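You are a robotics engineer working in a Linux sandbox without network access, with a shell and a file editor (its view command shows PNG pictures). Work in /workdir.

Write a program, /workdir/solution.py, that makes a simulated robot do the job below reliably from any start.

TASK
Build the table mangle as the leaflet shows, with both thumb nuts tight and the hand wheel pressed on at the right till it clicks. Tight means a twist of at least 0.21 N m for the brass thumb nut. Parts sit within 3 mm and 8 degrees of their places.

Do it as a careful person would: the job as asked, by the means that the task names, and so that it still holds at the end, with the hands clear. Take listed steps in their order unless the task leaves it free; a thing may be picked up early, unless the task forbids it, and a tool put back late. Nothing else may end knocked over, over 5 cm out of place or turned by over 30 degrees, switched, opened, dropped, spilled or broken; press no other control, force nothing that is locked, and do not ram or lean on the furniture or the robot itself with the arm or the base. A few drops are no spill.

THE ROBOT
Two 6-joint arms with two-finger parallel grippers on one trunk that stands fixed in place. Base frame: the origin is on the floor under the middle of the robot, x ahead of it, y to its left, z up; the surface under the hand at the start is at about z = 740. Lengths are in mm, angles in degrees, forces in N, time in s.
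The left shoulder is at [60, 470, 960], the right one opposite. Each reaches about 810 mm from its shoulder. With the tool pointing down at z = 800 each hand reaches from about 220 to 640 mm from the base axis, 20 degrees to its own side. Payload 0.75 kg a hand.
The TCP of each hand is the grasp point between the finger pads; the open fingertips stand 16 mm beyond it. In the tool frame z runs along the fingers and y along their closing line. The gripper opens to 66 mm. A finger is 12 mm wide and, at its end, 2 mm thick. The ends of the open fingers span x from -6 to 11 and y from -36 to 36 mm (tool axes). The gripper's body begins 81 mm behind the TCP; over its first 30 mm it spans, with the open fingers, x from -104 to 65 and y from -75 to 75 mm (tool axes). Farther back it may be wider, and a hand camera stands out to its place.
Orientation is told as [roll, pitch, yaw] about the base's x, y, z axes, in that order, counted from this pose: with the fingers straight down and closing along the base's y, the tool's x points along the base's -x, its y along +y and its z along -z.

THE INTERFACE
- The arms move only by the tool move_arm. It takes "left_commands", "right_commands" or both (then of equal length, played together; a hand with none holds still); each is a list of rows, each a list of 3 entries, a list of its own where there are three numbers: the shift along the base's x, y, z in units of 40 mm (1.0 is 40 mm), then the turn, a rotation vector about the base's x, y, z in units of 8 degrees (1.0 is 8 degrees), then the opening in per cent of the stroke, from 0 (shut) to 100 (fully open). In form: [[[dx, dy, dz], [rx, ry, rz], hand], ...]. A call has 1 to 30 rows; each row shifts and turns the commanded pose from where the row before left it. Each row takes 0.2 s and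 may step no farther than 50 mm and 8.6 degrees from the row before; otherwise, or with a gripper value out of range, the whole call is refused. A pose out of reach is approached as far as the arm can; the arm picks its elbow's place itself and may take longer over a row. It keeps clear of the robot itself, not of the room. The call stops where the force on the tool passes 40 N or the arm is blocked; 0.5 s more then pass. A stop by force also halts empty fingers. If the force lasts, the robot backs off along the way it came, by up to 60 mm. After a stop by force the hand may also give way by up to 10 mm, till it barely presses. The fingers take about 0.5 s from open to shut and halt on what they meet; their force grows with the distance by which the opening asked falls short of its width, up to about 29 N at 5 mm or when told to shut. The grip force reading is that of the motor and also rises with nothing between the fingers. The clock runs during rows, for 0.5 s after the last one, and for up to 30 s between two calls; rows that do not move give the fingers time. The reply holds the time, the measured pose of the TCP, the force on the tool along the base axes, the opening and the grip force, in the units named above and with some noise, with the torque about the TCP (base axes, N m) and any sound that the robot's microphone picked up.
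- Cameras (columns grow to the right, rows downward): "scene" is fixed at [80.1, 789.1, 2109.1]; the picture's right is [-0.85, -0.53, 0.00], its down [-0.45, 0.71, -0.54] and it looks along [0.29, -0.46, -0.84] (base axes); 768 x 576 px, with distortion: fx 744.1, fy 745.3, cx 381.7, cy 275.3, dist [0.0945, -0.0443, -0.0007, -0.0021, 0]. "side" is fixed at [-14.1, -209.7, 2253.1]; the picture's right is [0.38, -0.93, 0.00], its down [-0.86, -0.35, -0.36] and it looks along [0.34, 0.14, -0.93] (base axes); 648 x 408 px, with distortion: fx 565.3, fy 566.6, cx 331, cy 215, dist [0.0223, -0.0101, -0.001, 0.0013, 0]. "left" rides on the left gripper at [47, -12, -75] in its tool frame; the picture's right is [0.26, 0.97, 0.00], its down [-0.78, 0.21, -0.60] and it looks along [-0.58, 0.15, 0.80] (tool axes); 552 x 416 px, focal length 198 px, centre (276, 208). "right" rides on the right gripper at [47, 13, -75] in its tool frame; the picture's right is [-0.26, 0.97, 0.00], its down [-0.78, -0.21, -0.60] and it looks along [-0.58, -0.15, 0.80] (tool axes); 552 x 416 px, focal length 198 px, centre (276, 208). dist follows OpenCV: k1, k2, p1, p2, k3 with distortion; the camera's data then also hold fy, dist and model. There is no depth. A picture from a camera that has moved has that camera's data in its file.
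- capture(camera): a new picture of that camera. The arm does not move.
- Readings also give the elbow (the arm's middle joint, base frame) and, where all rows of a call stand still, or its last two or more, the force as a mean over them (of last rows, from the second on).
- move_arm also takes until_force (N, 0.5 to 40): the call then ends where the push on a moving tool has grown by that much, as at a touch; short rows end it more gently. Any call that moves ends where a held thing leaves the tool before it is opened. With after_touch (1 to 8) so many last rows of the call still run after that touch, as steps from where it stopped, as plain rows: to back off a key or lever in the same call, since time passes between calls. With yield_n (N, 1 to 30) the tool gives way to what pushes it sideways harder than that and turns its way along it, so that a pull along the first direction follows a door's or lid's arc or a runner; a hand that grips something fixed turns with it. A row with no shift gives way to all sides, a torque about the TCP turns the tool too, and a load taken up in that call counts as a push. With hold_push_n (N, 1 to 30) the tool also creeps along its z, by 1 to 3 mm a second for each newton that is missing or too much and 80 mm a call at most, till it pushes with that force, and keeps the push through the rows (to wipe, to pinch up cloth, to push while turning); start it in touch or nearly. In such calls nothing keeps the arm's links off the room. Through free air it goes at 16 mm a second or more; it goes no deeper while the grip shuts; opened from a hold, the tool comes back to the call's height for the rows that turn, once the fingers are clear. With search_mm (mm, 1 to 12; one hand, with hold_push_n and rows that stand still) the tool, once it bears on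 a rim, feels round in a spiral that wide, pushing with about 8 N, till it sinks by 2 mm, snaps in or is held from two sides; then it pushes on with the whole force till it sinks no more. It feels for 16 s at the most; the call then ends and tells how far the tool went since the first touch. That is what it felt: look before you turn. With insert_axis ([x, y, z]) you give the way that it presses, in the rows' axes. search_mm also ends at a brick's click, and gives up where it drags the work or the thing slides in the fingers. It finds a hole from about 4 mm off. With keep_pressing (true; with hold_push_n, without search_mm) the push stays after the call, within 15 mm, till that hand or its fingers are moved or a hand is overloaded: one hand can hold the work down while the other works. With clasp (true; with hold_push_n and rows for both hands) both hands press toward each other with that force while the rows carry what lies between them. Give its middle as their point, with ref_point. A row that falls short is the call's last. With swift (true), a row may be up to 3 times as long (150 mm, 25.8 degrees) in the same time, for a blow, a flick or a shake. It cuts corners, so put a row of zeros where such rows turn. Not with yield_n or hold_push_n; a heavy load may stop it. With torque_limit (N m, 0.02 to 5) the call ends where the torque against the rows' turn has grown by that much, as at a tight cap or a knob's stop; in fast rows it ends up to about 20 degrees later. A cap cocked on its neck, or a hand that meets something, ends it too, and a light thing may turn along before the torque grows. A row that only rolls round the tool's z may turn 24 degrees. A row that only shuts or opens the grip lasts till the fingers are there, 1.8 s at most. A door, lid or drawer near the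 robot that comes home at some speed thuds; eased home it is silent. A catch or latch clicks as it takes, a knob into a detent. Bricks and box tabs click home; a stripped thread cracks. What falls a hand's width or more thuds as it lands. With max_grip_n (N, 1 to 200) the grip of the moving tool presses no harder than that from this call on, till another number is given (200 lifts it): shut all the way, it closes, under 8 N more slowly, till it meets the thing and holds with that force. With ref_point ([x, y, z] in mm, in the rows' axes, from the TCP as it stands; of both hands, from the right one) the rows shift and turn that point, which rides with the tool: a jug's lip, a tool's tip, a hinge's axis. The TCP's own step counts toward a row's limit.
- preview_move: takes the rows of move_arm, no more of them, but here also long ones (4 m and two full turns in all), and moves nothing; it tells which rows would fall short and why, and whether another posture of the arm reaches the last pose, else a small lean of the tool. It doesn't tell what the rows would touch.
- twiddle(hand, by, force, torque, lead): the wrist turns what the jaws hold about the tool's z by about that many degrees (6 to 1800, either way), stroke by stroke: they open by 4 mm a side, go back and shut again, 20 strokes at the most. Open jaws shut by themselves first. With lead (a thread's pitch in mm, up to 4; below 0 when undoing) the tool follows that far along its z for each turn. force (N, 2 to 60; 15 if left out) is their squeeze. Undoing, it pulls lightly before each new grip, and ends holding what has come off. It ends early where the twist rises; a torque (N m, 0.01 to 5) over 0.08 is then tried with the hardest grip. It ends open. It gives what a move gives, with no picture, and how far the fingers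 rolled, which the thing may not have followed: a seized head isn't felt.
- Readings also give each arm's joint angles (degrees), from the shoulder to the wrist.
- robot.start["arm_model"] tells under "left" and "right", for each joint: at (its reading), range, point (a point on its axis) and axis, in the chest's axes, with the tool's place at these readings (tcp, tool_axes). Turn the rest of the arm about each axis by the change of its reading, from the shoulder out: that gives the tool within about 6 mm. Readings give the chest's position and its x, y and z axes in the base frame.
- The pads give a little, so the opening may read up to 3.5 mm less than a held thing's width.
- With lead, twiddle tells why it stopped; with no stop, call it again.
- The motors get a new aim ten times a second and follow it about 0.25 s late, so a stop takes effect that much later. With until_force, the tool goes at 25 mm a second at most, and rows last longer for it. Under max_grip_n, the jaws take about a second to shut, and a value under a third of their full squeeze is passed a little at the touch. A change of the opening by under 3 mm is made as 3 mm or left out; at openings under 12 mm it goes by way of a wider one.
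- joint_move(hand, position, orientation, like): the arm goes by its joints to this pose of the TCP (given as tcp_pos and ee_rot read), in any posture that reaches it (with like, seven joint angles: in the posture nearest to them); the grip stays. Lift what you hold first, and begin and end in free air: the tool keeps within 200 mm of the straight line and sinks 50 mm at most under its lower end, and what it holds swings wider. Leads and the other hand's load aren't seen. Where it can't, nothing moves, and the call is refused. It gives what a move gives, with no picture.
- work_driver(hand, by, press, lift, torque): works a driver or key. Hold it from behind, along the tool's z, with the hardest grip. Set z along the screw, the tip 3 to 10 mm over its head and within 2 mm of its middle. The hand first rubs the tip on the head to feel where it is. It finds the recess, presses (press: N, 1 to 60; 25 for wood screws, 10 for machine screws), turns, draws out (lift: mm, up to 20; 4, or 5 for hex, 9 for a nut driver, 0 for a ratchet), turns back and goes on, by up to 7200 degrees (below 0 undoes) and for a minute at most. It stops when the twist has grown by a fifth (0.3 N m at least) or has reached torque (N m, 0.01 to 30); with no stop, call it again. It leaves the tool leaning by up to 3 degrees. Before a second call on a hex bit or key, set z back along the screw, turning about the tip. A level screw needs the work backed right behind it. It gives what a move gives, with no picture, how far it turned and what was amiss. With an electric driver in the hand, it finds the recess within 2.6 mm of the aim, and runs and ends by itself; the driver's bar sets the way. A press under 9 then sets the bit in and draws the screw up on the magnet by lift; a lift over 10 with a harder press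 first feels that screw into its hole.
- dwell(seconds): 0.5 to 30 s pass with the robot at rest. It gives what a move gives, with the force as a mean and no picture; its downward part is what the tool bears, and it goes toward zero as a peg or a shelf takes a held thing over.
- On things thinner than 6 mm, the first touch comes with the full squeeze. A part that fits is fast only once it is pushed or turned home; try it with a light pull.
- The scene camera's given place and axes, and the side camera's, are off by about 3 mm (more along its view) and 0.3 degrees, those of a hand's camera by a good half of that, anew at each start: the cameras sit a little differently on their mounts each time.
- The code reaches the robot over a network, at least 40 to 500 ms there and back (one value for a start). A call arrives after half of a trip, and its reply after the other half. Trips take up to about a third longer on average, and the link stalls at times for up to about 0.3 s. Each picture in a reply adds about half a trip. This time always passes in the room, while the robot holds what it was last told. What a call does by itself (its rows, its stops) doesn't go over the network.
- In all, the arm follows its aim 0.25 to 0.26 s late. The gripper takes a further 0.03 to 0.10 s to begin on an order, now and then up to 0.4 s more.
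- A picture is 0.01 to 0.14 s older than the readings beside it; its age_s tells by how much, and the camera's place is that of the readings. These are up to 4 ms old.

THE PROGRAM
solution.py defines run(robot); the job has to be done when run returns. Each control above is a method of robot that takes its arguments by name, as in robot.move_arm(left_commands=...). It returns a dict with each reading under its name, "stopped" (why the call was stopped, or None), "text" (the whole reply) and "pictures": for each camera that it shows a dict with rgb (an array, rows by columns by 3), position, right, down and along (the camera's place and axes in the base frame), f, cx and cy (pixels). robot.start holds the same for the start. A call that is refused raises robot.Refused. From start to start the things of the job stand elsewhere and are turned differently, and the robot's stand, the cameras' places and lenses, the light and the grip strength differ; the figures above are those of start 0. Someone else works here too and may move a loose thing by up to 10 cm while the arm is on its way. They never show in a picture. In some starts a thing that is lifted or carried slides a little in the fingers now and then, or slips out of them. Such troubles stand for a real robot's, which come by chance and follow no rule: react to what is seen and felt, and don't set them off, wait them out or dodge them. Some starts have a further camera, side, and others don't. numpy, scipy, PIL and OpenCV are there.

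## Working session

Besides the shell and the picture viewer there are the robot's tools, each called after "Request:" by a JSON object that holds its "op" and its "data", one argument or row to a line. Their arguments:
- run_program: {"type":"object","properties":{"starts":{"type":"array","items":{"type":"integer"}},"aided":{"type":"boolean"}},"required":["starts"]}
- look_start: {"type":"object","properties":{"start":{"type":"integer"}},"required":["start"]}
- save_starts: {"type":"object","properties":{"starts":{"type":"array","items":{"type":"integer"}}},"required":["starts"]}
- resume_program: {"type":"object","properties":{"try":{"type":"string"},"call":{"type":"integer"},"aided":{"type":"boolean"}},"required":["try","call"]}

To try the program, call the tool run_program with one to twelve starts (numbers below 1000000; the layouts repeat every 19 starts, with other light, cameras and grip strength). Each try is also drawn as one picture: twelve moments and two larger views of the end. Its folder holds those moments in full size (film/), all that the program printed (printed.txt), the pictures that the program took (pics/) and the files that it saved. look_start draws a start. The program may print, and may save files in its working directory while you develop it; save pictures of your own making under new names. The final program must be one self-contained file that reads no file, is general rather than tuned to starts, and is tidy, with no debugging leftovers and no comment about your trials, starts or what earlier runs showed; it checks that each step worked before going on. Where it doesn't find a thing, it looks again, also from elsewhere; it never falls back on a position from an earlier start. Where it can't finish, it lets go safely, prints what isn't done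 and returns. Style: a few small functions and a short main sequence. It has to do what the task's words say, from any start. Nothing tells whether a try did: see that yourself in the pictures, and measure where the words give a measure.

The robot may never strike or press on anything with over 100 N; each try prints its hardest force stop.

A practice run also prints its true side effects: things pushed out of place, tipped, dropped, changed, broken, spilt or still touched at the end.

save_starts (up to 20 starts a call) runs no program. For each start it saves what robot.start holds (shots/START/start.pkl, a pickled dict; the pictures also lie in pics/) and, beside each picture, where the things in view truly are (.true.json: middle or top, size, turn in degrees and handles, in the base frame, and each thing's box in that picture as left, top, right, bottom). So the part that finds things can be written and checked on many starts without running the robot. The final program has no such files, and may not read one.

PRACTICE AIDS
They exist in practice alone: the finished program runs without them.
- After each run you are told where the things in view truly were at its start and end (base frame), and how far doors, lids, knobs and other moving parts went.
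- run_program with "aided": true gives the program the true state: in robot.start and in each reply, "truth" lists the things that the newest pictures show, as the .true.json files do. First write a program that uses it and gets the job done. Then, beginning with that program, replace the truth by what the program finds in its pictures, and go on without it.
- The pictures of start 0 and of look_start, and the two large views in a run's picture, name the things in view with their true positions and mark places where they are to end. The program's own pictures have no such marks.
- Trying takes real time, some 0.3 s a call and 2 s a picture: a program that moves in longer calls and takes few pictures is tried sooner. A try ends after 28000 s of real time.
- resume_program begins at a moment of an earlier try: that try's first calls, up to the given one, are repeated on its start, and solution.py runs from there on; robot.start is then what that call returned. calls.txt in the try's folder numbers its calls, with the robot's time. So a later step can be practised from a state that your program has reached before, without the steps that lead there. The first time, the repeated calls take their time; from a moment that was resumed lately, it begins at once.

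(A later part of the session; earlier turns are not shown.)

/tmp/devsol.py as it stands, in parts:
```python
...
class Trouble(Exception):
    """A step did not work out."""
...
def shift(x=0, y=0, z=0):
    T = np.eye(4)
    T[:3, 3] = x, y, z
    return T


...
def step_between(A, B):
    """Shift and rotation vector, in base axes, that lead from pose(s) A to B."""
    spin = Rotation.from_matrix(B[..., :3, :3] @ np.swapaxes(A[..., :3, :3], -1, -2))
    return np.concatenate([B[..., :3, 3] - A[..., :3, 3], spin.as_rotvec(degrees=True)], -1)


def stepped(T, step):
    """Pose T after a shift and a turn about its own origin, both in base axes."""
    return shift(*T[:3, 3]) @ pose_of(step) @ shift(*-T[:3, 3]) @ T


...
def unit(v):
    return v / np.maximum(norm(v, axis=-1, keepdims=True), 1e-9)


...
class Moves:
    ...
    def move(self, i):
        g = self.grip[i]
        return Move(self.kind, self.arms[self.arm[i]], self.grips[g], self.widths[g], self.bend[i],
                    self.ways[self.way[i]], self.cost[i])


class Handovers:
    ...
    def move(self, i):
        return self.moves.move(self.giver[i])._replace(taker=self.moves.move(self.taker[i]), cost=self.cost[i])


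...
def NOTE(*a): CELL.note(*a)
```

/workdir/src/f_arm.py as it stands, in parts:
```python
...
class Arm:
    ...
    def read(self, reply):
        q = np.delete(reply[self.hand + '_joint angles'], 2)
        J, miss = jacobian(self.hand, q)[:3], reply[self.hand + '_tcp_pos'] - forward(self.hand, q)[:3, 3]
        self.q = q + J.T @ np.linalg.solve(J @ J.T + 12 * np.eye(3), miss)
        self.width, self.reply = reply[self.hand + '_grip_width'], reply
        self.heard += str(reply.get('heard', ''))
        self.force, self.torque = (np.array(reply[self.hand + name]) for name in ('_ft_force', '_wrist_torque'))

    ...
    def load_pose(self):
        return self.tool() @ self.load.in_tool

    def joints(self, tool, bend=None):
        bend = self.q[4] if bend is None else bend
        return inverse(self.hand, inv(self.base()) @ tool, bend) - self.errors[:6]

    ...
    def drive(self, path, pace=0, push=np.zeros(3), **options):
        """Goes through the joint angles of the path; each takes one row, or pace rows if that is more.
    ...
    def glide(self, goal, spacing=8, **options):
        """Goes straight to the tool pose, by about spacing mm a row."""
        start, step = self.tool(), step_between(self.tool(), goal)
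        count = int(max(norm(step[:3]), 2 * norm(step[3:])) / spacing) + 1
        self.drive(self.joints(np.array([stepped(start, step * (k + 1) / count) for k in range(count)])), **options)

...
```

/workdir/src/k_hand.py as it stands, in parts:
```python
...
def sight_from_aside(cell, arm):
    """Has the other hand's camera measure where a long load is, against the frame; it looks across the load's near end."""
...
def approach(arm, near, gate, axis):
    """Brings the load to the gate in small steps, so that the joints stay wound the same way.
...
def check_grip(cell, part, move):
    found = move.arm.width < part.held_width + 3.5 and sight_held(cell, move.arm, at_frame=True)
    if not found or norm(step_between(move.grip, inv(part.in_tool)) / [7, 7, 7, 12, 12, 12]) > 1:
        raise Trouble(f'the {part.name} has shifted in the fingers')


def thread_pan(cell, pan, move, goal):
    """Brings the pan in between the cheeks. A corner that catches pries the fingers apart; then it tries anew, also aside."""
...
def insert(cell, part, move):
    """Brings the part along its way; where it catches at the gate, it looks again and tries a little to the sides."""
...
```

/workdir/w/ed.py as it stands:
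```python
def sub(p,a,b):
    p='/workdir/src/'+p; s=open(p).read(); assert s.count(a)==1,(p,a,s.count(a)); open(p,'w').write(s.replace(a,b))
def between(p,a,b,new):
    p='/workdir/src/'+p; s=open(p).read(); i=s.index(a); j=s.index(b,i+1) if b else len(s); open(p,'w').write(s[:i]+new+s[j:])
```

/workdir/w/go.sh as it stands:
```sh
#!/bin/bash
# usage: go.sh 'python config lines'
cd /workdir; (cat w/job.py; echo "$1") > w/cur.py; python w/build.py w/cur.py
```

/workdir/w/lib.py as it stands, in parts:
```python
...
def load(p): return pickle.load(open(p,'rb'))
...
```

```bash
cd /workdir && grep -v '^ *$' runs/064_start129/printed.txt | sed -n '/put:/,$p' | grep -v -E 'frame|settle|glide' | cut -c1-150 | head -110
```

```text
[147 221s] put:l c3.3 w2 t30 az-38^ L10 z26
[151 226s] held drip pan left 0.43 26 [ 0.   0.  -0.  -0.3 -0.  -0. ] sd [0.1 0.1 0.1 0.2 0.3 0.2]
[155 232s] aside drip pan right 0.51 149 [-0.3 -1.5 -0.7 -1.9  0.1  0.7] sd [1.1 0.3 0.5 0.3 0.4 0.6]
[162 242s] approach [-0.9 -0.8 -0.9  0.1  0.1 -0. ] [0. 0. 0.]
[166 246s] approach [ 0.1  0.1  0.1 -0.   0.2  0.1] [0.6 0.6 0.6]
[167 247s] thread [ 0.8 -6.  -0.2 -0.1  0.3  0.2] 2.2 [-1.7  2.4 -0.3]
[168 248s] thread [ 0.1 -7.5 -0.5  0.1  0.1 -0.1] 2.2 [-2.5  0.8  0.2]
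[169 249s] thread [ 0.  -8.3  0.3 -0.  -0.1 -0.1] 2.2 [-2.7  2.1 -0.3]
[170 250s] thread [ -3.1 -10.9  -1.    0.3   0.2  -0.8] 2.2 [-3.3  2.3  0.3]
[171 251s] thread [ -6.3 -13.2  -1.6   0.5   0.3  -1.5] 2.2 [-5.6  2.6  0.6]
[172 252s] thread [ -9.4 -16.   -3.2   0.8   0.4  -2.3] 2.2 [-7.8  4.   0.5]
[173 253s] thread [-12.6 -18.   -4.6   1.2   0.4  -2.8] 2.4 [-9.7  5.3  0.7]
[174 254s] thread [-15.  -20.2  -6.5   1.5   0.5  -3.4] 2.5 [-10.4   5.4   0.6]
[175 255s] thread [-17.7 -19.7  -8.7   1.8   0.7  -3.5] 2.5 [-10.8   6.1   0.1]
[176 256s] thread [-15.3 -16.6  -9.9   2.    0.5  -3.4] 3.4 [-11.4   7.8   0.5]
[178 258s] held drip pan left 0.28 17 [ 0.   0.1 -0.  -0.2 -0.1  0. ] sd [0.1 0.1 0.1 0.2 0.3 0.2]
[181 262s] aside drip pan right 0.47 160 [ 1.4  0.5  2.5 -0.7 -0.3  0.5] sd [1.1 0.2 0.7 0.5 0.5 0.5]
[187 270s] approach [-0.8  0.6 -1.2  0.   0.2  0. ] [0. 0. 0.]
[191 274s] approach [-0.5 -0.8  0.5  0.2  0.1  0. ] [ 0.6 -0.4  0.8]
[192 275s] thread [ 0.   8.4 -1.4  0.2  0.3  0.1] 2.2 [ 3.4 -2.1  0.6]
[193 276s] thread [-0.6  6.3 -0.1 -0.2  0.4  0.1] 2.2 [-3.1  1.2  0.3]
[194 277s] thread [-2.1  4.5 -0.2 -0.   0.2 -0.5] 2.2 [-3.1  1.5  0.4]
[195 278s] thread [-1.6  4.5  0.1 -0.  -0.  -0.5] 2.2 [-3.1  1.5 -0.1]
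[196 279s] thread [-2.1  4.3  0.5 -0.1 -0.  -0.6] 2.2 [-2.7  1.2 -0.3]
[197 280s] thread [-1.8  3.9 -0.  -0.1 -0.  -0.6] 2.2 [-2.1  1.1 -0.6]
[198 281s] thread [-2.1  4.   0.7 -0.2  0.  -0.7] 2.2 [-3.1  0.4 -0.1]
[199 282s] thread [-1.9  3.9  0.  -0.1  0.2 -0.7] 2.2 [-2.6  0.7  0. ]
[200 283s] thread [-2.9  3.6  0.1  0.   0.2 -0.6] 2.2 [-3.3  1.3 -0.4]
[201 284s] thread [-3.1  3.3  0.4 -0.  -0.  -0.6] 2.2 [-3.1  0.3  0. ]
[202 285s] thread [-2.9  3.1  0.5 -0.  -0.  -0.7] 2.2 [-3.   0.5 -0.7]
[203 286s] thread [-2.2  2.9  1.2 -0.1 -0.1 -0.6] 2.2 [-3.   1.   0.5]
[204 286s] thread [-2.   2.7  1.8 -0.1 -0.  -0.6] 2.2 [-3.1  1.2  0.8]
[205 287s] thread [-1.4  2.4  2.2 -0.2 -0.1 -0.7] 2.2 [-3.6  0.9  1.4]
[206 288s] thread [-2.   2.4  2.4 -0.1  0.  -0.3] 2.2 [-2.2  2.1  0.8]
[207 289s] thread [-2.   2.3  2.5 -0.1  0.  -0.2] 2.2 [-2.8  1.6  1.7]
[208 290s] thread [-2.4  2.2  2.6 -0.1 -0.1 -0.3] 2.2 [-3.2  1.   1.1]
[209 291s] thread [-2.5  2.1  2.2 -0.1 -0.1 -0.4] 2.2 [-5.   1.3  1.7]
[210 292s] thread [-2.8  1.8  2.5 -0.1  0.  -0.4] 2.2 [-4.   2.   1.5]
[211 293s] thread [-3.1  1.7  2.7 -0.2  0.1 -0.4] 2.2 [-6.   2.3  1.9]
[212 293s] held drip pan left 0.43 26 [ 0.3  0.2 -0.  -2.   9.  -0.8] sd [2.9 0.1 1.  0.4 0.5 0.2]
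[216 298s] approach [-0.8 -0.9 -0.4  0.2  0.  -0. ] [0. 0. 0.]
[220 302s] approach [-0.2 -0.6  0.1 -0.1  0.1 -0.1] [0.5 0.7 0.2]
[221 302s] slide 6.3 7.8 [-1.2 -0.7  6.3 -0.1  0.2 -0.2] [ 3.3 -2.7 -0.1]
[222 303s] slide 5.6 5.8 [ 0.1 -1.2  5.6 -0.2  0.1 -0. ] [-1.1  1.5  0.3]
[223 304s] slide 3.1 3.8 [-1.1 -0.7  3.1 -0.2  0.2 -0.1] [ 4.  -2.2  0.9]
[224 305s] slide 2.9 1.8 [-0.1 -0.6  2.9 -0.1 -0.1 -0.1] [-0.1  1.9 -0.3]
[225 306s] slide 1.3 -0.2 [ 0.6 -0.9  1.3 -0.2 -0.2 -0.1] [ 0.3 -0.2  0.7]
[226 307s] slide 0.9 -2.2 [ 0.9 -1.4  0.9 -0.1 -0.2 -0.2] [0.  0.1 2. ]
[227 308s] slide 0.3 -4.2 [ 1.2 -1.4  0.3 -0.1 -0.4 -0.3] [ 2.1 -1.9  3.8]
[228 308s] held drip pan left 0.32 19 [-0.   0.1  0.  -0.2 -0.1  0. ] sd [0.1 0.1 0.1 0.2 0.3 0.2]
[228 308s] misfit [2.  0.5]
[228 308s] poke
[229 310s] slide 11.2 9.0 [ -1.4  -0.  -11.2   0.1   0.4  -0. ] [ 3.4 -0.8 -2.5]
[230 310s] slide 9.5 7.0 [-0.6  0.8 -9.5  0.3  0.1  0.1] [ 5.5 -3.5 -2.9]
[231 311s] slide 8.4 5.0 [-1.   0.8 -8.4  0.2  0.2  0.2] [ 3.4 -1.3 -3.6]
[232 312s] slide 4.7 3.0 [-0.9  0.  -4.7  0.1  0.3  0.2] [ 1.4  0.1 -3.5]
[233 313s] slide 4.0 1.0 [-1.4 -1.  -4.  -0.   0.4 -0.2] [ 4.6 -2.5 -3. ]
[234 314s] slide 1.9 -1.0 [-1.2  0.2 -1.9  0.1  0.3 -0.2] [ 4.8 -2.6 -4.2]
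[235 315s] slide -1.8 -3.0 [-1.  -0.6  1.8  0.1  0.3 -0.2] [ 1.4 -0.6 -3.5]
[236 315s] held drip pan left 0.45 27 [ 0.   0.   0.2 -0.7  0.9 -0.5] sd [2.8 0.1 1.  0.3 0.6 0.2]
the drip pan has shifted in the fingers
[237 317s] pass:l c2.0 w2 t44 az8v L27 z245 >pass:r c1.4 w58 t83 az72v L32 z245
[241 327s] REFUSED joint_move it found no way there; nothing moved [ 60.1  27.3   0.   73.1  90.2 -40.1  17. ]
[246 334s] held drip pan left 0.36 22 [ 0.6 -0.3 -1.1 -1.1 -2.1  0.5] sd [2.8 0.1 1.  0.5 0.7 0.2]
[256 347s] loose drip pan right 0.54 288 [ 2.  -2.1 -3.6 -1.2 -0.  -1.6] sd [0.2 0.4 0.2 0.2 0.3 0.2]
[259 350s] loose drip pan right 0.24 31 [-0.4 -0.3 -0.1  0.1 -0.1  0.1] sd [0.6 0.3 0.6 0.4 0.3 0.5]
[261 354s] width 57.8 57.8 33.1 [ 0.3 -0.2  0.2 -0.1  0.3  0.1]
[262 354s] held drip pan right 0.24 31 [ 0.  -0.2  0.  -0.2 -0.   0. ] sd [0.1 0.3 0.2 0.6 0.2 0.3]
[273 368s] held drip pan right 0.52 31 [-0.   0.1  0.   0.   0.  -0.2] sd [0.1 0.1 0.1 0.2 0.2 0.1]
[273 368s] put:r c1.9 w58 t60 az9v L15 z1
[278 374s] held drip pan right 0.38 23 [ 0.   0.  -0.  -0.   0.  -0.2] sd [0.1 0.1 0.1 0.3 0.2 0.2]
[280 377s] lay [ 3.4  0.6  1.1  1.2 -1.1 -0.8]
[289 390s] search drip pan [1.01] 0.49 [ 471.  -306.5  739.1   -0.1    0.   -82. ]
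[295 396s] search drip pan [1.04, 0.98] 0.5 [ 469.8 -307.1  740.2   -0.1   -0.1  -83. ]
[295 396s] search drip pan [0.75, 0.71, 0.37, 0.34] 0.35 [ 473.4 -305.   764.7  -40.    89.9   56.8]
[295 396s] search drip pan [1.21, 1.18, 0.46, 0.44] 0.64 [ 470.6 -308.4  766.4 -179.7    0.2  -82. ]
[295 396s] flat drip pan right 0.52 766 [-10.3  10.   -0.5  -0.1   0.    3.8] sd [0.2 0.2 0.3 0.3 0.2 0.2]
[295 396s] propped drip pan right 0.53 738 [ 0.   0.  -0.1  0.  -0.1  0. ] sd [0.2 0.2 0.3 0.3 0.5 0.2]
[295 396s] merits [420, 16, 356] 433 1474 [ 469.5 -307.4  751.9] [ 469.5 -307.8  751.7]
[295 396s] take:r c1.1 w2 t54 az7v L21 z1
[304 423s] loose drip pan right 0.61 302 [ 0.1  0.6 -0.1  0.2 -0.4  0.5] sd [0.3 0.2 0.2 0.3 0.1 0.2]
[306 426s] loose drip pan right 0.57 234 [-0.2  0.1 -0.1  0.1 -0.  -0.1] sd [0.2 0.2 0.2 0.2 0.1 0.2]
[308 428s] width 2.2 2.0 32.7 [-1.2 -1.1 -0.1 -0.1  0.1 -0.1]
[309 428s] held drip pan right 0.35 77 [ 0.   0.1 -0.1  0.   0.1  0.5] sd [0.2 0.2 0.2 0.3 0.2 0.2]
[311 430s] held drip pan right 0.61 77 [-0.   0.1  0.  -0.3 -0.   0.1] sd [0.1 0.1 0.1 0.1 0.1 0.1]
[311 430s] pass:r c0.8 w2 t27 az86v L47 z262 >pass:l c0.5 w2 t55 az-20^ L37 z262
[317 439s] held drip pan right 0.61 77 [ 1.5 -0.  -1.7 -0.   0.6 -0.1] sd [0.2 0.2 0.4 0.2 0.5 0.1]
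[319 443s] REFUSED joint_move it found no way there; nothing moved [ 11.7 -25.9   0.   95.4  45.9  48.7  30.9]
[326 455s] loose drip pan left 0.38 112 [-3.3 -2.2 -0.  -0.6  0.9 -0.1] sd [0.5 0.6 0.7 0.6 0.8 0.6]
[329 458s] loose drip pan left 0.39 100 [-0.4 -0.3  0.3 -0.1 -0.   0.1] sd [0.4 0.5 0.6 0.3 0.4 0.3]
[332 462s] width 2.2 2.0 32.7 [ 1.8  0.9  1.6 -0.1  0.   0.3]
[333 462s] held drip pan left 0.57 65 [-0.  -0.5  0.   0.3 -0.   0.5] sd [0.2 0.1 0.2 0.2 0.3 0.2]
[342 473s] held drip pan left 0.44 38 [-0.  -0.1  0.1 -0.6 -0.1 -0.2] sd [0.1 0.1 0.1 0.2 0.2 0.2]
[342 473s] put:l c3.4 w2 t27 az-29^ L12 z26
[350 483s] held drip pan left 0.44 38 [-0.   0.   0.  -0.2  0.1 -0.1] sd [0.1 0.1 0.1 0.2 0.2 0.2]
[355 489s] aside drip pan right 0.47 172 [ 0.3  3.7 -0.4  0.   0.4  0.2] sd [0.6 0.3 0.7 0.5 0.6 0.4]
[361 497s] approach [-0.1 -0.1 -0.7  0.1  0.1  0.1] [0. 0. 0.]
[362 498s] thread [-0.8 -0.1 -0.7  0.1  0.2  0.1] 2.2 [-2.5  1.6 -1.1]
[363 499s] thread [-1.2 -0.1 -1.1  0.1  0.2  0.1] 2.2 [-2.1  1.4 -0.8]
[364 500s] thread [-1.3 -0.5 -0.7  0.   0.1 -0. ] 2.2 [-2.3  2.9 -0.8]
[365 501s] thread [-0.9 -0.1 -0.6 -0.   0.2  0.1] 2.2 [-1.7  1.8  0.4]
[366 502s] thread [-1.4 -0.1 -0.9 -0.1  0.3  0.1] 2.2 [-2.9  1.6  0.3]
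[367 503s] thread [-0.9 -0.6 -0.2 -0.1  0.2 -0. ] 2.2 [-3.1  1.3 -0.7]
[368 504s] thread [-0.5 -0.4 -0.8 -0.1  0.2 -0. ] 2.2 [-2.   2.4  0.1]
[369 504s] thread [-0.8 -0.2 -0.3 -0.2  0.   0. ] 2.2 [-2.3  2.7  0.4]
[370 505s] thread [-0.4 -0.9  0.  -0.1 -0.  -0.1] 2.2 [-3.5  2.  -0.1]
[371 506s] thread [-0.6  0.2 -0.1 -0.1  0.  -0.1] 2.2 [-2.5  0.7 -0.3]
[372 507s] thread [-0.2 -0.5 -0.3 -0.2 -0.  -0.1] 2.2 [-2.9  2.  -1.1]
[373 508s] thread [-0.6 -0.5 -0.  -0.2  0.  -0.1] 2.2 [-3.1  1.9 -0.6]
[374 509s] thread [-0.1 -0.7 -1.   0.4  0.1 -0.3] 2.2 [-2.3  1.3 -0.1]
```

```bash
cd /workdir && python - <<'E'
exec(open('/workdir/w/ed.py').read())
between('k_hand.py','def thread_pan(','def insert(','''def thread_pan(cell, pan, move, goal):
    """Steps the pan in between the cheeks; where a corner catches, it looks again and tries a little to the sides."""
    arm, hover = move.arm, move.way[0]
    axis = unit((goal - hover)[:3, 3])
    mouth = shift(*11 * axis) @ hover
    for side in (0, 0, 2, -2, 4, -4):
        check_grip(cell, pan, move)
        sight_from_aside(cell, arm)
        poses = shift(y=side) @ [stepped(mouth, share * step_between(mouth, goal)) for share in np.linspace(0, 1, 21)]
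        lead = approach(arm, shift(y=side) @ hover, poses[0], axis)
        for pose in poses[1:]:
            arm.drive([arm.joints(lead @ pose @ inv(pan.in_tool))])
            NOTE('thread', step_between(pose, arm.load_pose()), arm.width, arm.force)
            if norm((arm.load_pose() - pose)[:3, 3]) > 7.5:
                break
        else:
            return
        arm.glide(hover @ inv(pan.in_tool))
    raise Trouble(f'the {pan.name} does not go between the cheeks')


''')
E
w/go.sh "
RESUME='/workdir/runs/063_start129/snap_0.pkl'; LAST=1
_ap=approach; CNT=[0,0,0]
def approach(arm,near,gate,axis):
    CNT[0]+=1; lead=_ap(arm,near,gate,axis)
    return shift(y={1:-6.5}.get(CNT[0],0))@lead
_ins=insert; _fp=free_places
def insert(cell,part,move):
    CNT[1]+=1
    if CNT[1] in (1,3): CNT[2]=2; raise Trouble('forced')
    _ins(cell,part,move)
def free_places(*a):
    if CNT[2]: CNT[2]-=1; raise NoWay('forced no room')
    return _fp(*a)
"
```

```text
2320 lines
```

Request:
{"op": "resume_program", "data": {
  "try": "063_start129",
  "call": 101
}}

```text
start 129: the program ran to its end; ended at 538 s after 255 calls; force stops 0; side effects: none; picture: runs/065_start129/film.png
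truly, at the start (base frame, mm): drip pan middle [441.0, -281.0, 752.0], turned -91.0 degrees; wooden bearing middle [436.0, 258.0, 753.0], turned -52.0 degrees; pressure block middle [427.0, 69.0, 754.0], turned -103.0 degrees; rubber buffer middle [459.0, -102.0, 752.0], turned -95.0 degrees; wooden bearing middle [525.0, 191.0, 753.0], turned -79.0 degrees; pressure block middle [521.0, 107.0, 754.0], turned -63.0 degrees; rubber buffer middle [412.0, -63.0, 752.0], turned -97.0 degrees; grey roller middle [740.0, 360.0, 768.0], turned 150.0 degrees; cream roller middle [673.0, 414.0, 768.0], turned -30.0 degrees; top bar middle [535.0, 432.0, 753.0], turned -94.0 degrees; feed board middle [425.0, 422.0, 746.0], turned -86.0 degrees; brass thumb nut middle [574.0, -213.0, 748.0], turned -80.0 degrees; brass thumb nut middle [509.0, -148.0, 748.0], turned -73.0 degrees; hand wheel middle [700.0, -268.0, 757.0], turned -126.0 degrees
truly, at the end (base frame, mm): drip pan middle [639.0, 102.0, 764.0], turned -90.0 degrees; wooden bearing middle [436.0, 258.0, 753.0], turned -52.0 degrees; pressure block middle [427.0, 69.0, 754.0], turned -103.0 degrees; rubber buffer middle [459.0, -102.0, 752.0], turned -95.0 degrees; wooden bearing middle [640.0, 5.0, 803.0], turned -90.0 degrees; pressure block middle [521.0, 107.0, 754.0], turned -63.0 degrees; rubber buffer middle [412.0, -63.0, 752.0], turned -97.0 degrees; grey roller middle [740.0, 360.0, 768.0], turned 150.0 degrees; cream roller middle [673.0, 414.0, 768.0], turned -30.0 degrees; top bar middle [535.0, 432.0, 753.0], turned -94.0 degrees; feed board middle [425.0, 420.0, 746.0], turned -86.0 degrees; brass thumb nut middle [574.0, -213.0, 748.0], turned -80.0 degrees; brass thumb nut middle [509.0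, -148.0, 748.0], turned -73.0 degrees; hand wheel middle [700.0, -268.0, 757.0], turned -126.0 degrees; mangle leaflet middle [940.0, -177.0, 873.0], turned -86.0 degrees; roller rest middle [710.0, 393.0, 748.0], turned -120.0 degrees
```

```bash
cd /workdir && grep -v '^ *$' runs/065_start129/printed.txt | sed -n '/put:/,$p' | grep -v -E 'frame|settle|glide|held|slide|search|loose|flat|propped' | cut -c1-150 | head -90
```

```text
[143 220s] put:l c3.3 w2 t31 az-39^ L10 z26
forced
forced no room
forced no room
[149 236s] EVENT None stopped in row 23 (left hand): the force on the tool changed by as much as was asked; the commanded pose now lies on the row's l
[159 248s] merits [357, 2, 283] 442 1467 [443.4 560.5 751.7] [438.1 559.2 757.2]
[161 266s] take:l c0.6 w2 t18 az-179^ L28 z1
[169 288s] width 2.2 2.0 33.6 [ 0.7  0.1  0.4 -0.1 -0.3  0.1]
[172 290s] put:l c3.3 w2 t31 az-38^ L9 z26
[185 307s] aside drip pan right 0.64 217 [-0.4 -4.3  0.8  1.3 -0.2 -0.5] sd [1.  0.2 0.6 0.4 0.4 0.5]
[192 318s] approach [-0.3 -0.2 -1.   0.   0.1 -0.2] [0. 0. 0.]
[196 321s] approach [-0.3  0.3 -0.5  0.3  0.1 -0.2] [0.2 0.2 0.7]
[197 322s] thread [ 0.6 -4.9 -0.7  0.2  0.2  0. ] 2.2 [-2.   1.3 -0.2]
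[198 323s] thread [-0.6 -6.7 -1.2  0.   0.3 -0.1] 2.2 [-2.8  2.3 -0.3]
[199 324s] thread [-1.6 -7.9 -0.7  0.2  0.  -0.4] 2.2 [-3.6  2.6 -0.7]
[204 330s] aside drip pan right 0.61 230 [ 0.1 -1.1 -0.4 -0.5  0.5 -0.3] sd [0.7 0.2 0.7 0.4 0.5 0.4]
[210 338s] approach [-0.6 -0.2 -0.4  0.1 -0.   0.1] [0. 0. 0.]
[211 339s] thread [-0.8 -0.3 -0.6 -0.  -0.   0.1] 2.2 [-1.7  1.9 -0.6]
[212 340s] thread [-0.9 -0.4 -0.5 -0.   0.   0. ] 2.2 [-2.5  1.5 -0.1]
[213 341s] thread [-1.1 -0.8 -1.2  0.   0.1 -0. ] 2.2 [-1.2  1.8 -0.4]
[214 342s] thread [-0.8 -0.5 -0.5 -0.1  0.1 -0. ] 2.2 [-1.9  2.5 -0.4]
[215 343s] thread [-1.2 -0.8 -0.7 -0.2  0.1 -0. ] 2.2 [-2.5  1.3  0.4]
[216 344s] thread [-0.2 -0.1 -1.5 -0.1  0.1 -0.1] 2.2 [-3.4  1.1 -0.2]
[217 345s] thread [-0.7 -0.6 -0.3 -0.2  0.  -0.1] 2.2 [-2.3  1.9  0. ]
[218 346s] thread [-1.1 -1.3 -0.5 -0.1 -0.1 -0.2] 2.2 [-1.7  2.2 -0.5]
[219 347s] thread [-1.1 -0.8 -0.7 -0.1 -0.1 -0.2] 2.2 [-1.8  1.5 -0.6]
[220 348s] thread [-0.5 -0.6 -0.6 -0.1 -0.1 -0.2] 2.2 [-2.6  2.4 -0.5]
[221 349s] thread [ 0.2 -0.2 -1.1  0.1  0.1 -0.2] 2.2 [-2.4  1.8  0.1]
[222 350s] thread [-0.9 -1.1 -0.4  0.1  0.  -0.1] 2.2 [-2.1  1.9  0.2]
[223 351s] thread [-0.3 -0.8 -0.7  0.1 -0.  -0.2] 2.2 [-2.7  1.6 -0.1]
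[224 352s] thread [-0.6 -0.6 -1.2  0.1  0.  -0.2] 2.2 [-3.4  1.5 -0.4]
[225 352s] thread [-0.7 -0.6 -0.4 -0.   0.1 -0.2] 2.2 [-3.5  1.5 -0.8]
[226 353s] thread [-0.8 -0.5 -0.9  0.   0.1 -0.3] 2.2 [-2.5  2.6 -0.6]
[227 354s] thread [-0.9 -0.3 -0.7 -0.   0.   0.1] 2.2 [-3.3  2.  -0.4]
[228 355s] thread [-0.9  0.  -1.   0.   0.   0.3] 2.2 [-2.5  1.3 -0.9]
[229 356s] thread [-0.6  0.4 -1.4  0.   0.   0.2] 2.2 [-3.6  2.2 -1.2]
[230 357s] thread [-1.  -1.  -0.5  0.  -0.   0.1] 2.2 [-2.9  2.5  0.3]
[235 362s] approach [-0.7 -0.3 -0.2  0.2  0.1  0. ] [0. 0. 0.]
[240 365s] misfit [1.1 1.2]
[244 370s] seat drip pan left 0.74 232 [-1.9 -0.6  0.7 -0.7  2.  -0.3] sd [0.4 0.9 0.7 0.7 0.4 0.4]
[244 370s] == SNAP 1
[244 370s] ===== 1 bearing -1
[244 370s] take:l c1.0 w25 t54 az11v L23 z1
[256 388s] width 24.4 25.0 33.2 [-0.5  1.9 -0.8  0.3 -0.   0. ]
[259 390s] lay:l c0.4 w25 t36 az41^ L27 z18
[264 399s] lay [ 1.6 -0.6  0.1  0.3 -0.3  0. ]
[267 403s] take:l c1.1 w25 t18 az40v L32 z18
[278 417s] width 24.4 25.0 32.9 [-1.6  1.9 -1.   0.3  0.2  0.3]
[281 419s] put:l c11.6 w25 t72 az1^ L0 z140
forced
forced no room
forced no room
[288 435s] EVENT None stopped in row 22 (left hand): the force on the tool changed by as much as was asked; the commanded pose now lies on the row's l
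[301 450s] merits [87, 111, 110, 128] 187 421 [430.4 492.5 764.8] [431.3 491.8 766.3]
[307 475s] merits [140, 265, 160, 136] 257 437 [425.  587.5 758.3] [425.2 587.4 758.7]
[307 475s] take:l c1.5 w25 t18 az0v L6 z18
[316 498s] width 24.3 25.0 32.7 [-1.1 -0.4 -0.3 -0.1 -0.1 -0.1]
[319 500s] put:l c9.3 w25 t72 az-1^ L0 z125
[333 517s] approach [ 1.   0.8  2.8 -0.1 -0.2  0.1] [0. 0. 0.]
[351 533s] misfit [0.1 0.6]
[355 538s] seat bearing left 0.55 35 [ 0.5  0.5 -1.6  0.7 -1.  -1.4] sd [1.  0.3 1.3 1.3 1.2 0.8]
[355 538s] == SNAP 2
cpu 91 calls 355
```

```bash
cd /workdir && for r in runs/063_start1{24,25,26,27,28,30,31,32,33,34,35} runs/064* runs/065*; do echo -n "$r "; grep -v '^ *$' $r/printed.txt | sed -n '1,/SNAP 1$/p' | awk '/put:/{p=$0} /aside/{a=$0} /slide/{s=$0} /misfit/{m=$0} /seat drip/{t=$0} END{print p; print "   " a; print "   " s; print "   " t}' | sed -E 's/\[[0-9]+ [0-9]+s\]//' | cut -c1-110; done
```

```text
runs/063_start124  put:l c3.2 w2 t25 az-17^ L17 z26
    aside drip pan right 0.70 260 [-0.3 -2.2  0.2  0.2  0.  -0.7] sd [0.8 0.2 0.6 0.4 0.4 0.4]
    slide -3.6 -0.9 [-0.5  1.2 -3.6  0.1  0.3 -0. ] [ 3.1 -2.2  0.7]
    seat drip pan left 0.75 218 [-2.2 -0.4  0.4 -0.3  1.8 -0.7] sd [0.4 0.9 0.6 0.7 0.4 0.4]
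runs/063_start125  put:l c2.6 w2 t18 az-19^ L16 z22
    aside drip pan right 0.57 200 [ 0.2 -1.3  1.2  0.1 -0.6  0. ] sd [0.9 0.4 0.6 0.3 0.4 0.5]
    slide 0.2 0.9 [-0.4 -0.6  0.2  0.   0.  -0.1] [ 3.2 -3.4  0.4]
    seat drip pan left 0.52 132 [-0.5 -0.2 -2.1 -2.6 -1.3 -1.4] sd [0.3 1.1 0.7 0.8 0.5 0.3]
runs/063_start126  put:l c2.8 w2 t17 az-23^ L12 z22
    aside drip pan right 0.65 233 [ 0.3 -1.3 -0.  -0.5  0.1 -0.2] sd [0.6 0.2 0.7 0.5 0.5 0.4]
    slide -0.9 -1.1 [-0.8 -1.1 -0.9 -0.2  0.1 -0.4] [ 4.6 -2.2  0.2]
    seat drip pan left 0.58 155 [-0.5  0.7 -2.  -1.7 -1.7 -1.7] sd [0.3 1.  0.6 0.8 0.5 0.3]
runs/063_start127  put:l c2.3 w2 t14 az-56v L10 z18
    aside drip pan right 0.57 171 [ 0.1  1.1  0.1  0.4  0.7 -0.8] sd [0.6 0.5 0.8 0.5 0.5 0.4]
    slide 0.6 3.1 [-1.1  1.3  0.6  0.2  0.  -0. ] [ 5.5 -2.2  1. ]
    seat drip pan left 0.63 297 [-0.1 -0.   0.1 -0.5 -1.2  0.4] sd [0.3 0.1 0.5 0.3 0.5 0.2]
runs/063_start128  put:l c2.3 w2 t14 az-56v L10 z18
    aside drip pan right 0.73 353 [-0.3  0.2 -0.7 -0.2  0.3 -0.9] sd [0.6 0.3 0.5 0.3 0.4 0.3]
    slide -1.3 -0.3 [-1.1 -0.3 -1.3 -0.1  0.1 -0.1] [ 1.5  0.1 -0.9]
    seat drip pan left 0.64 280 [-1.3 -0.1  0.8  0.5 -0.7  0.4] sd [0.2 0.1 0.4 0.3 0.5 0.2]
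runs/063_start130  put:l c2.4 w2 t15 az-56v L11 z18
    aside drip pan right 0.67 271 [-0.7  0.2  1.  -0.2 -0.8  0. ] sd [1.  0.4 0.5 0.3 0.4 0.5]
    slide -3.2 -1.1 [-0.8  0.9 -3.2  0.2  0.2  0.1] [ 4.3 -2.4  1.5]
    seat drip pan left 0.73 325 [-1.  -0.6 -0.4  0.6 -0.9  0.2] sd [0.2 0.1 0.4 0.3 0.5 0.2]
runs/063_start131  put:l c2.6 w2 t17 az-21^ L14 z22
    aside drip pan right 0.62 205 [ 0.3  0.2 -0.8 -0.6  1.   0.2] sd [0.7 0.3 0.8 0.5 0.5 0.4]
    slide -1.1 -0.7 [-0.1 -0.2 -1.1 -0.1  0.1 -0.1] [ 2.8 -3.5  0.6]
    seat drip pan left 0.72 215 [-1.  -0.2  0.4 -0.1 -0.7 -0.3] sd [0.2 0.9 0.6 0.7 0.4 0.3]
runs/063_start132  put:l c2.7 w2 t18 az-20^ L14 z23
    aside drip pan right 0.72 283 [-1.2 -0.7  1.  -0.1 -0.3 -0.4] sd [1.  0.2 0.5 0.3 0.4 0.4]
    slide -0.1 0.7 [-0.  -0.3 -0.1  0.  -0.  -0.2] [ 2.2 -2.9  0.9]
    seat drip pan left 0.70 200 [-1.2  0.3  0.4 -0.5 -0.3 -0. ] sd [0.2 0.9 0.5 0.7 0.4 0.2]
runs/063_start133  put:l c2.6 w2 t18 az-21^ L16 z22
    aside drip pan right 0.70 275 [-1.5  1.   0.7 -0.5 -0.1  0.1] sd [0.9 0.2 0.6 0.4 0.4 0.4]
    slide 0.5 2.0 [-0.5 -0.6  0.5  0.3  0.3 -0.1] [ 0.1 -0.4 -0.3]
    seat drip pan left 0.64 186 [-1.  -0.6 -0.6 -0.4 -0.8 -0.6] sd [0.2 1.  0.6 0.8 0.4 0.3]
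runs/063_start134  put:l c4.7 w2 t34 az-47^ L1 z26
    aside drip pan right 0.64 227 [-0.4 -1.6  1.6 -0.1 -0.1 -0.4] sd [0.8 0.2 0.6 0.4 0.5 0.5]
    slide -1.0 0.7 [-0.9  0.4 -1.   0.1  0.3  0. ] [-0.6  0.8  0.3]
    seat drip pan left 0.62 237 [ 0.  -0.5 -0.7 -0.   2.  -0.3] sd [0.2 0.7 0.5 0.7 0.4 0.4]
runs/063_start135  put:l c3.2 w2 t24 az-15^ L17 z26
    aside drip pan right 0.63 223 [-0.5 -1.3  0.7 -0.5 -0.1 -1.1] sd [0.8 0.2 0.6 0.5 0.5 0.5]
    slide 0.1 1.9 [-2.2 -0.3  0.1  0.1  0.3 -0.1] [ 1.9  0.5 -0.4]
    seat drip pan left 0.69 207 [-0.1 -0.4  0.2 -0.7  1.8 -1.2] sd [0.5 0.9 0.8 0.9 0.4 0.5]
runs/064_start129  put:l c3.4 w2 t27 az-29^ L12 z26
    aside drip pan right 0.47 172 [ 0.3  3.7 -0.4  0.   0.4  0.2] sd [0.6 0.3 0.7 0.5 0.6 0.4]
    slide -1.6 0.2 [-0.3  0.1 -1.6  0.   0.2 -0. ] [ 3.5 -2.6 -0.2]
    seat drip pan left 0.69 201 [-2.  -0.6  0.9 -0.9  1.8 -0.6] sd [0.4 0.9 0.7 0.8 0.4 0.4]
runs/065_start129  put:l c3.3 w2 t31 az-38^ L9 z26
    aside drip pan right 0.61 230 [ 0.1 -1.1 -0.4 -0.5  0.5 -0.3] sd [0.7 0.2 0.7 0.4 0.5 0.4]
    slide 0.6 1.8 [-0.6  0.1  0.6  0.2  0.1  0.1] [-0.8  0.5 -1. ]
    seat drip pan left 0.74 232 [-1.9 -0.6  0.7 -0.7  2.  -0.3] sd [0.4 0.9 0.7 0.7 0.4 0.4]
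```

```bash
cd /workdir && python - <<'E'
import glob,json
fs=glob.glob('shots/*/**/*.true.json',recursive=True)+glob.glob('start0/**/*.true.json',recursive=True)
print(len(fs))
for f in fs[:3]:
    d=json.load(open(f)); d=d if isinstance(d,list) else d.get('things',d)
    print([t for t in d if 'pan' in str(t.get('name'))])
E
```

```text
76
[{'name': 'drip pan', 'centre': [434.0, -237.0, 752.0], 'size': [168.0, 58.0, 24.0], 'yaw': -81.0, 'tilt': 0, 'foot_top_z': [740.0, 764.0], 'box': [420, 223, 485, 248]}]
[{'name': 'drip pan', 'centre': [434.0, -237.0, 752.0], 'size': [168.0, 58.0, 24.0], 'yaw': -81.0, 'tilt': 0, 'foot_top_z': [740.0, 764.0], 'box': [350, 374, 433, 464]}]
[{'name': 'drip pan', 'centre': [434.0, -237.0, 752.0], 'size': [168.0, 58.0, 24.0], 'yaw': -81.0, 'tilt': 0, 'foot_top_z': [740.0, 764.0], 'box': [212, 168, 268, 210]}]
```

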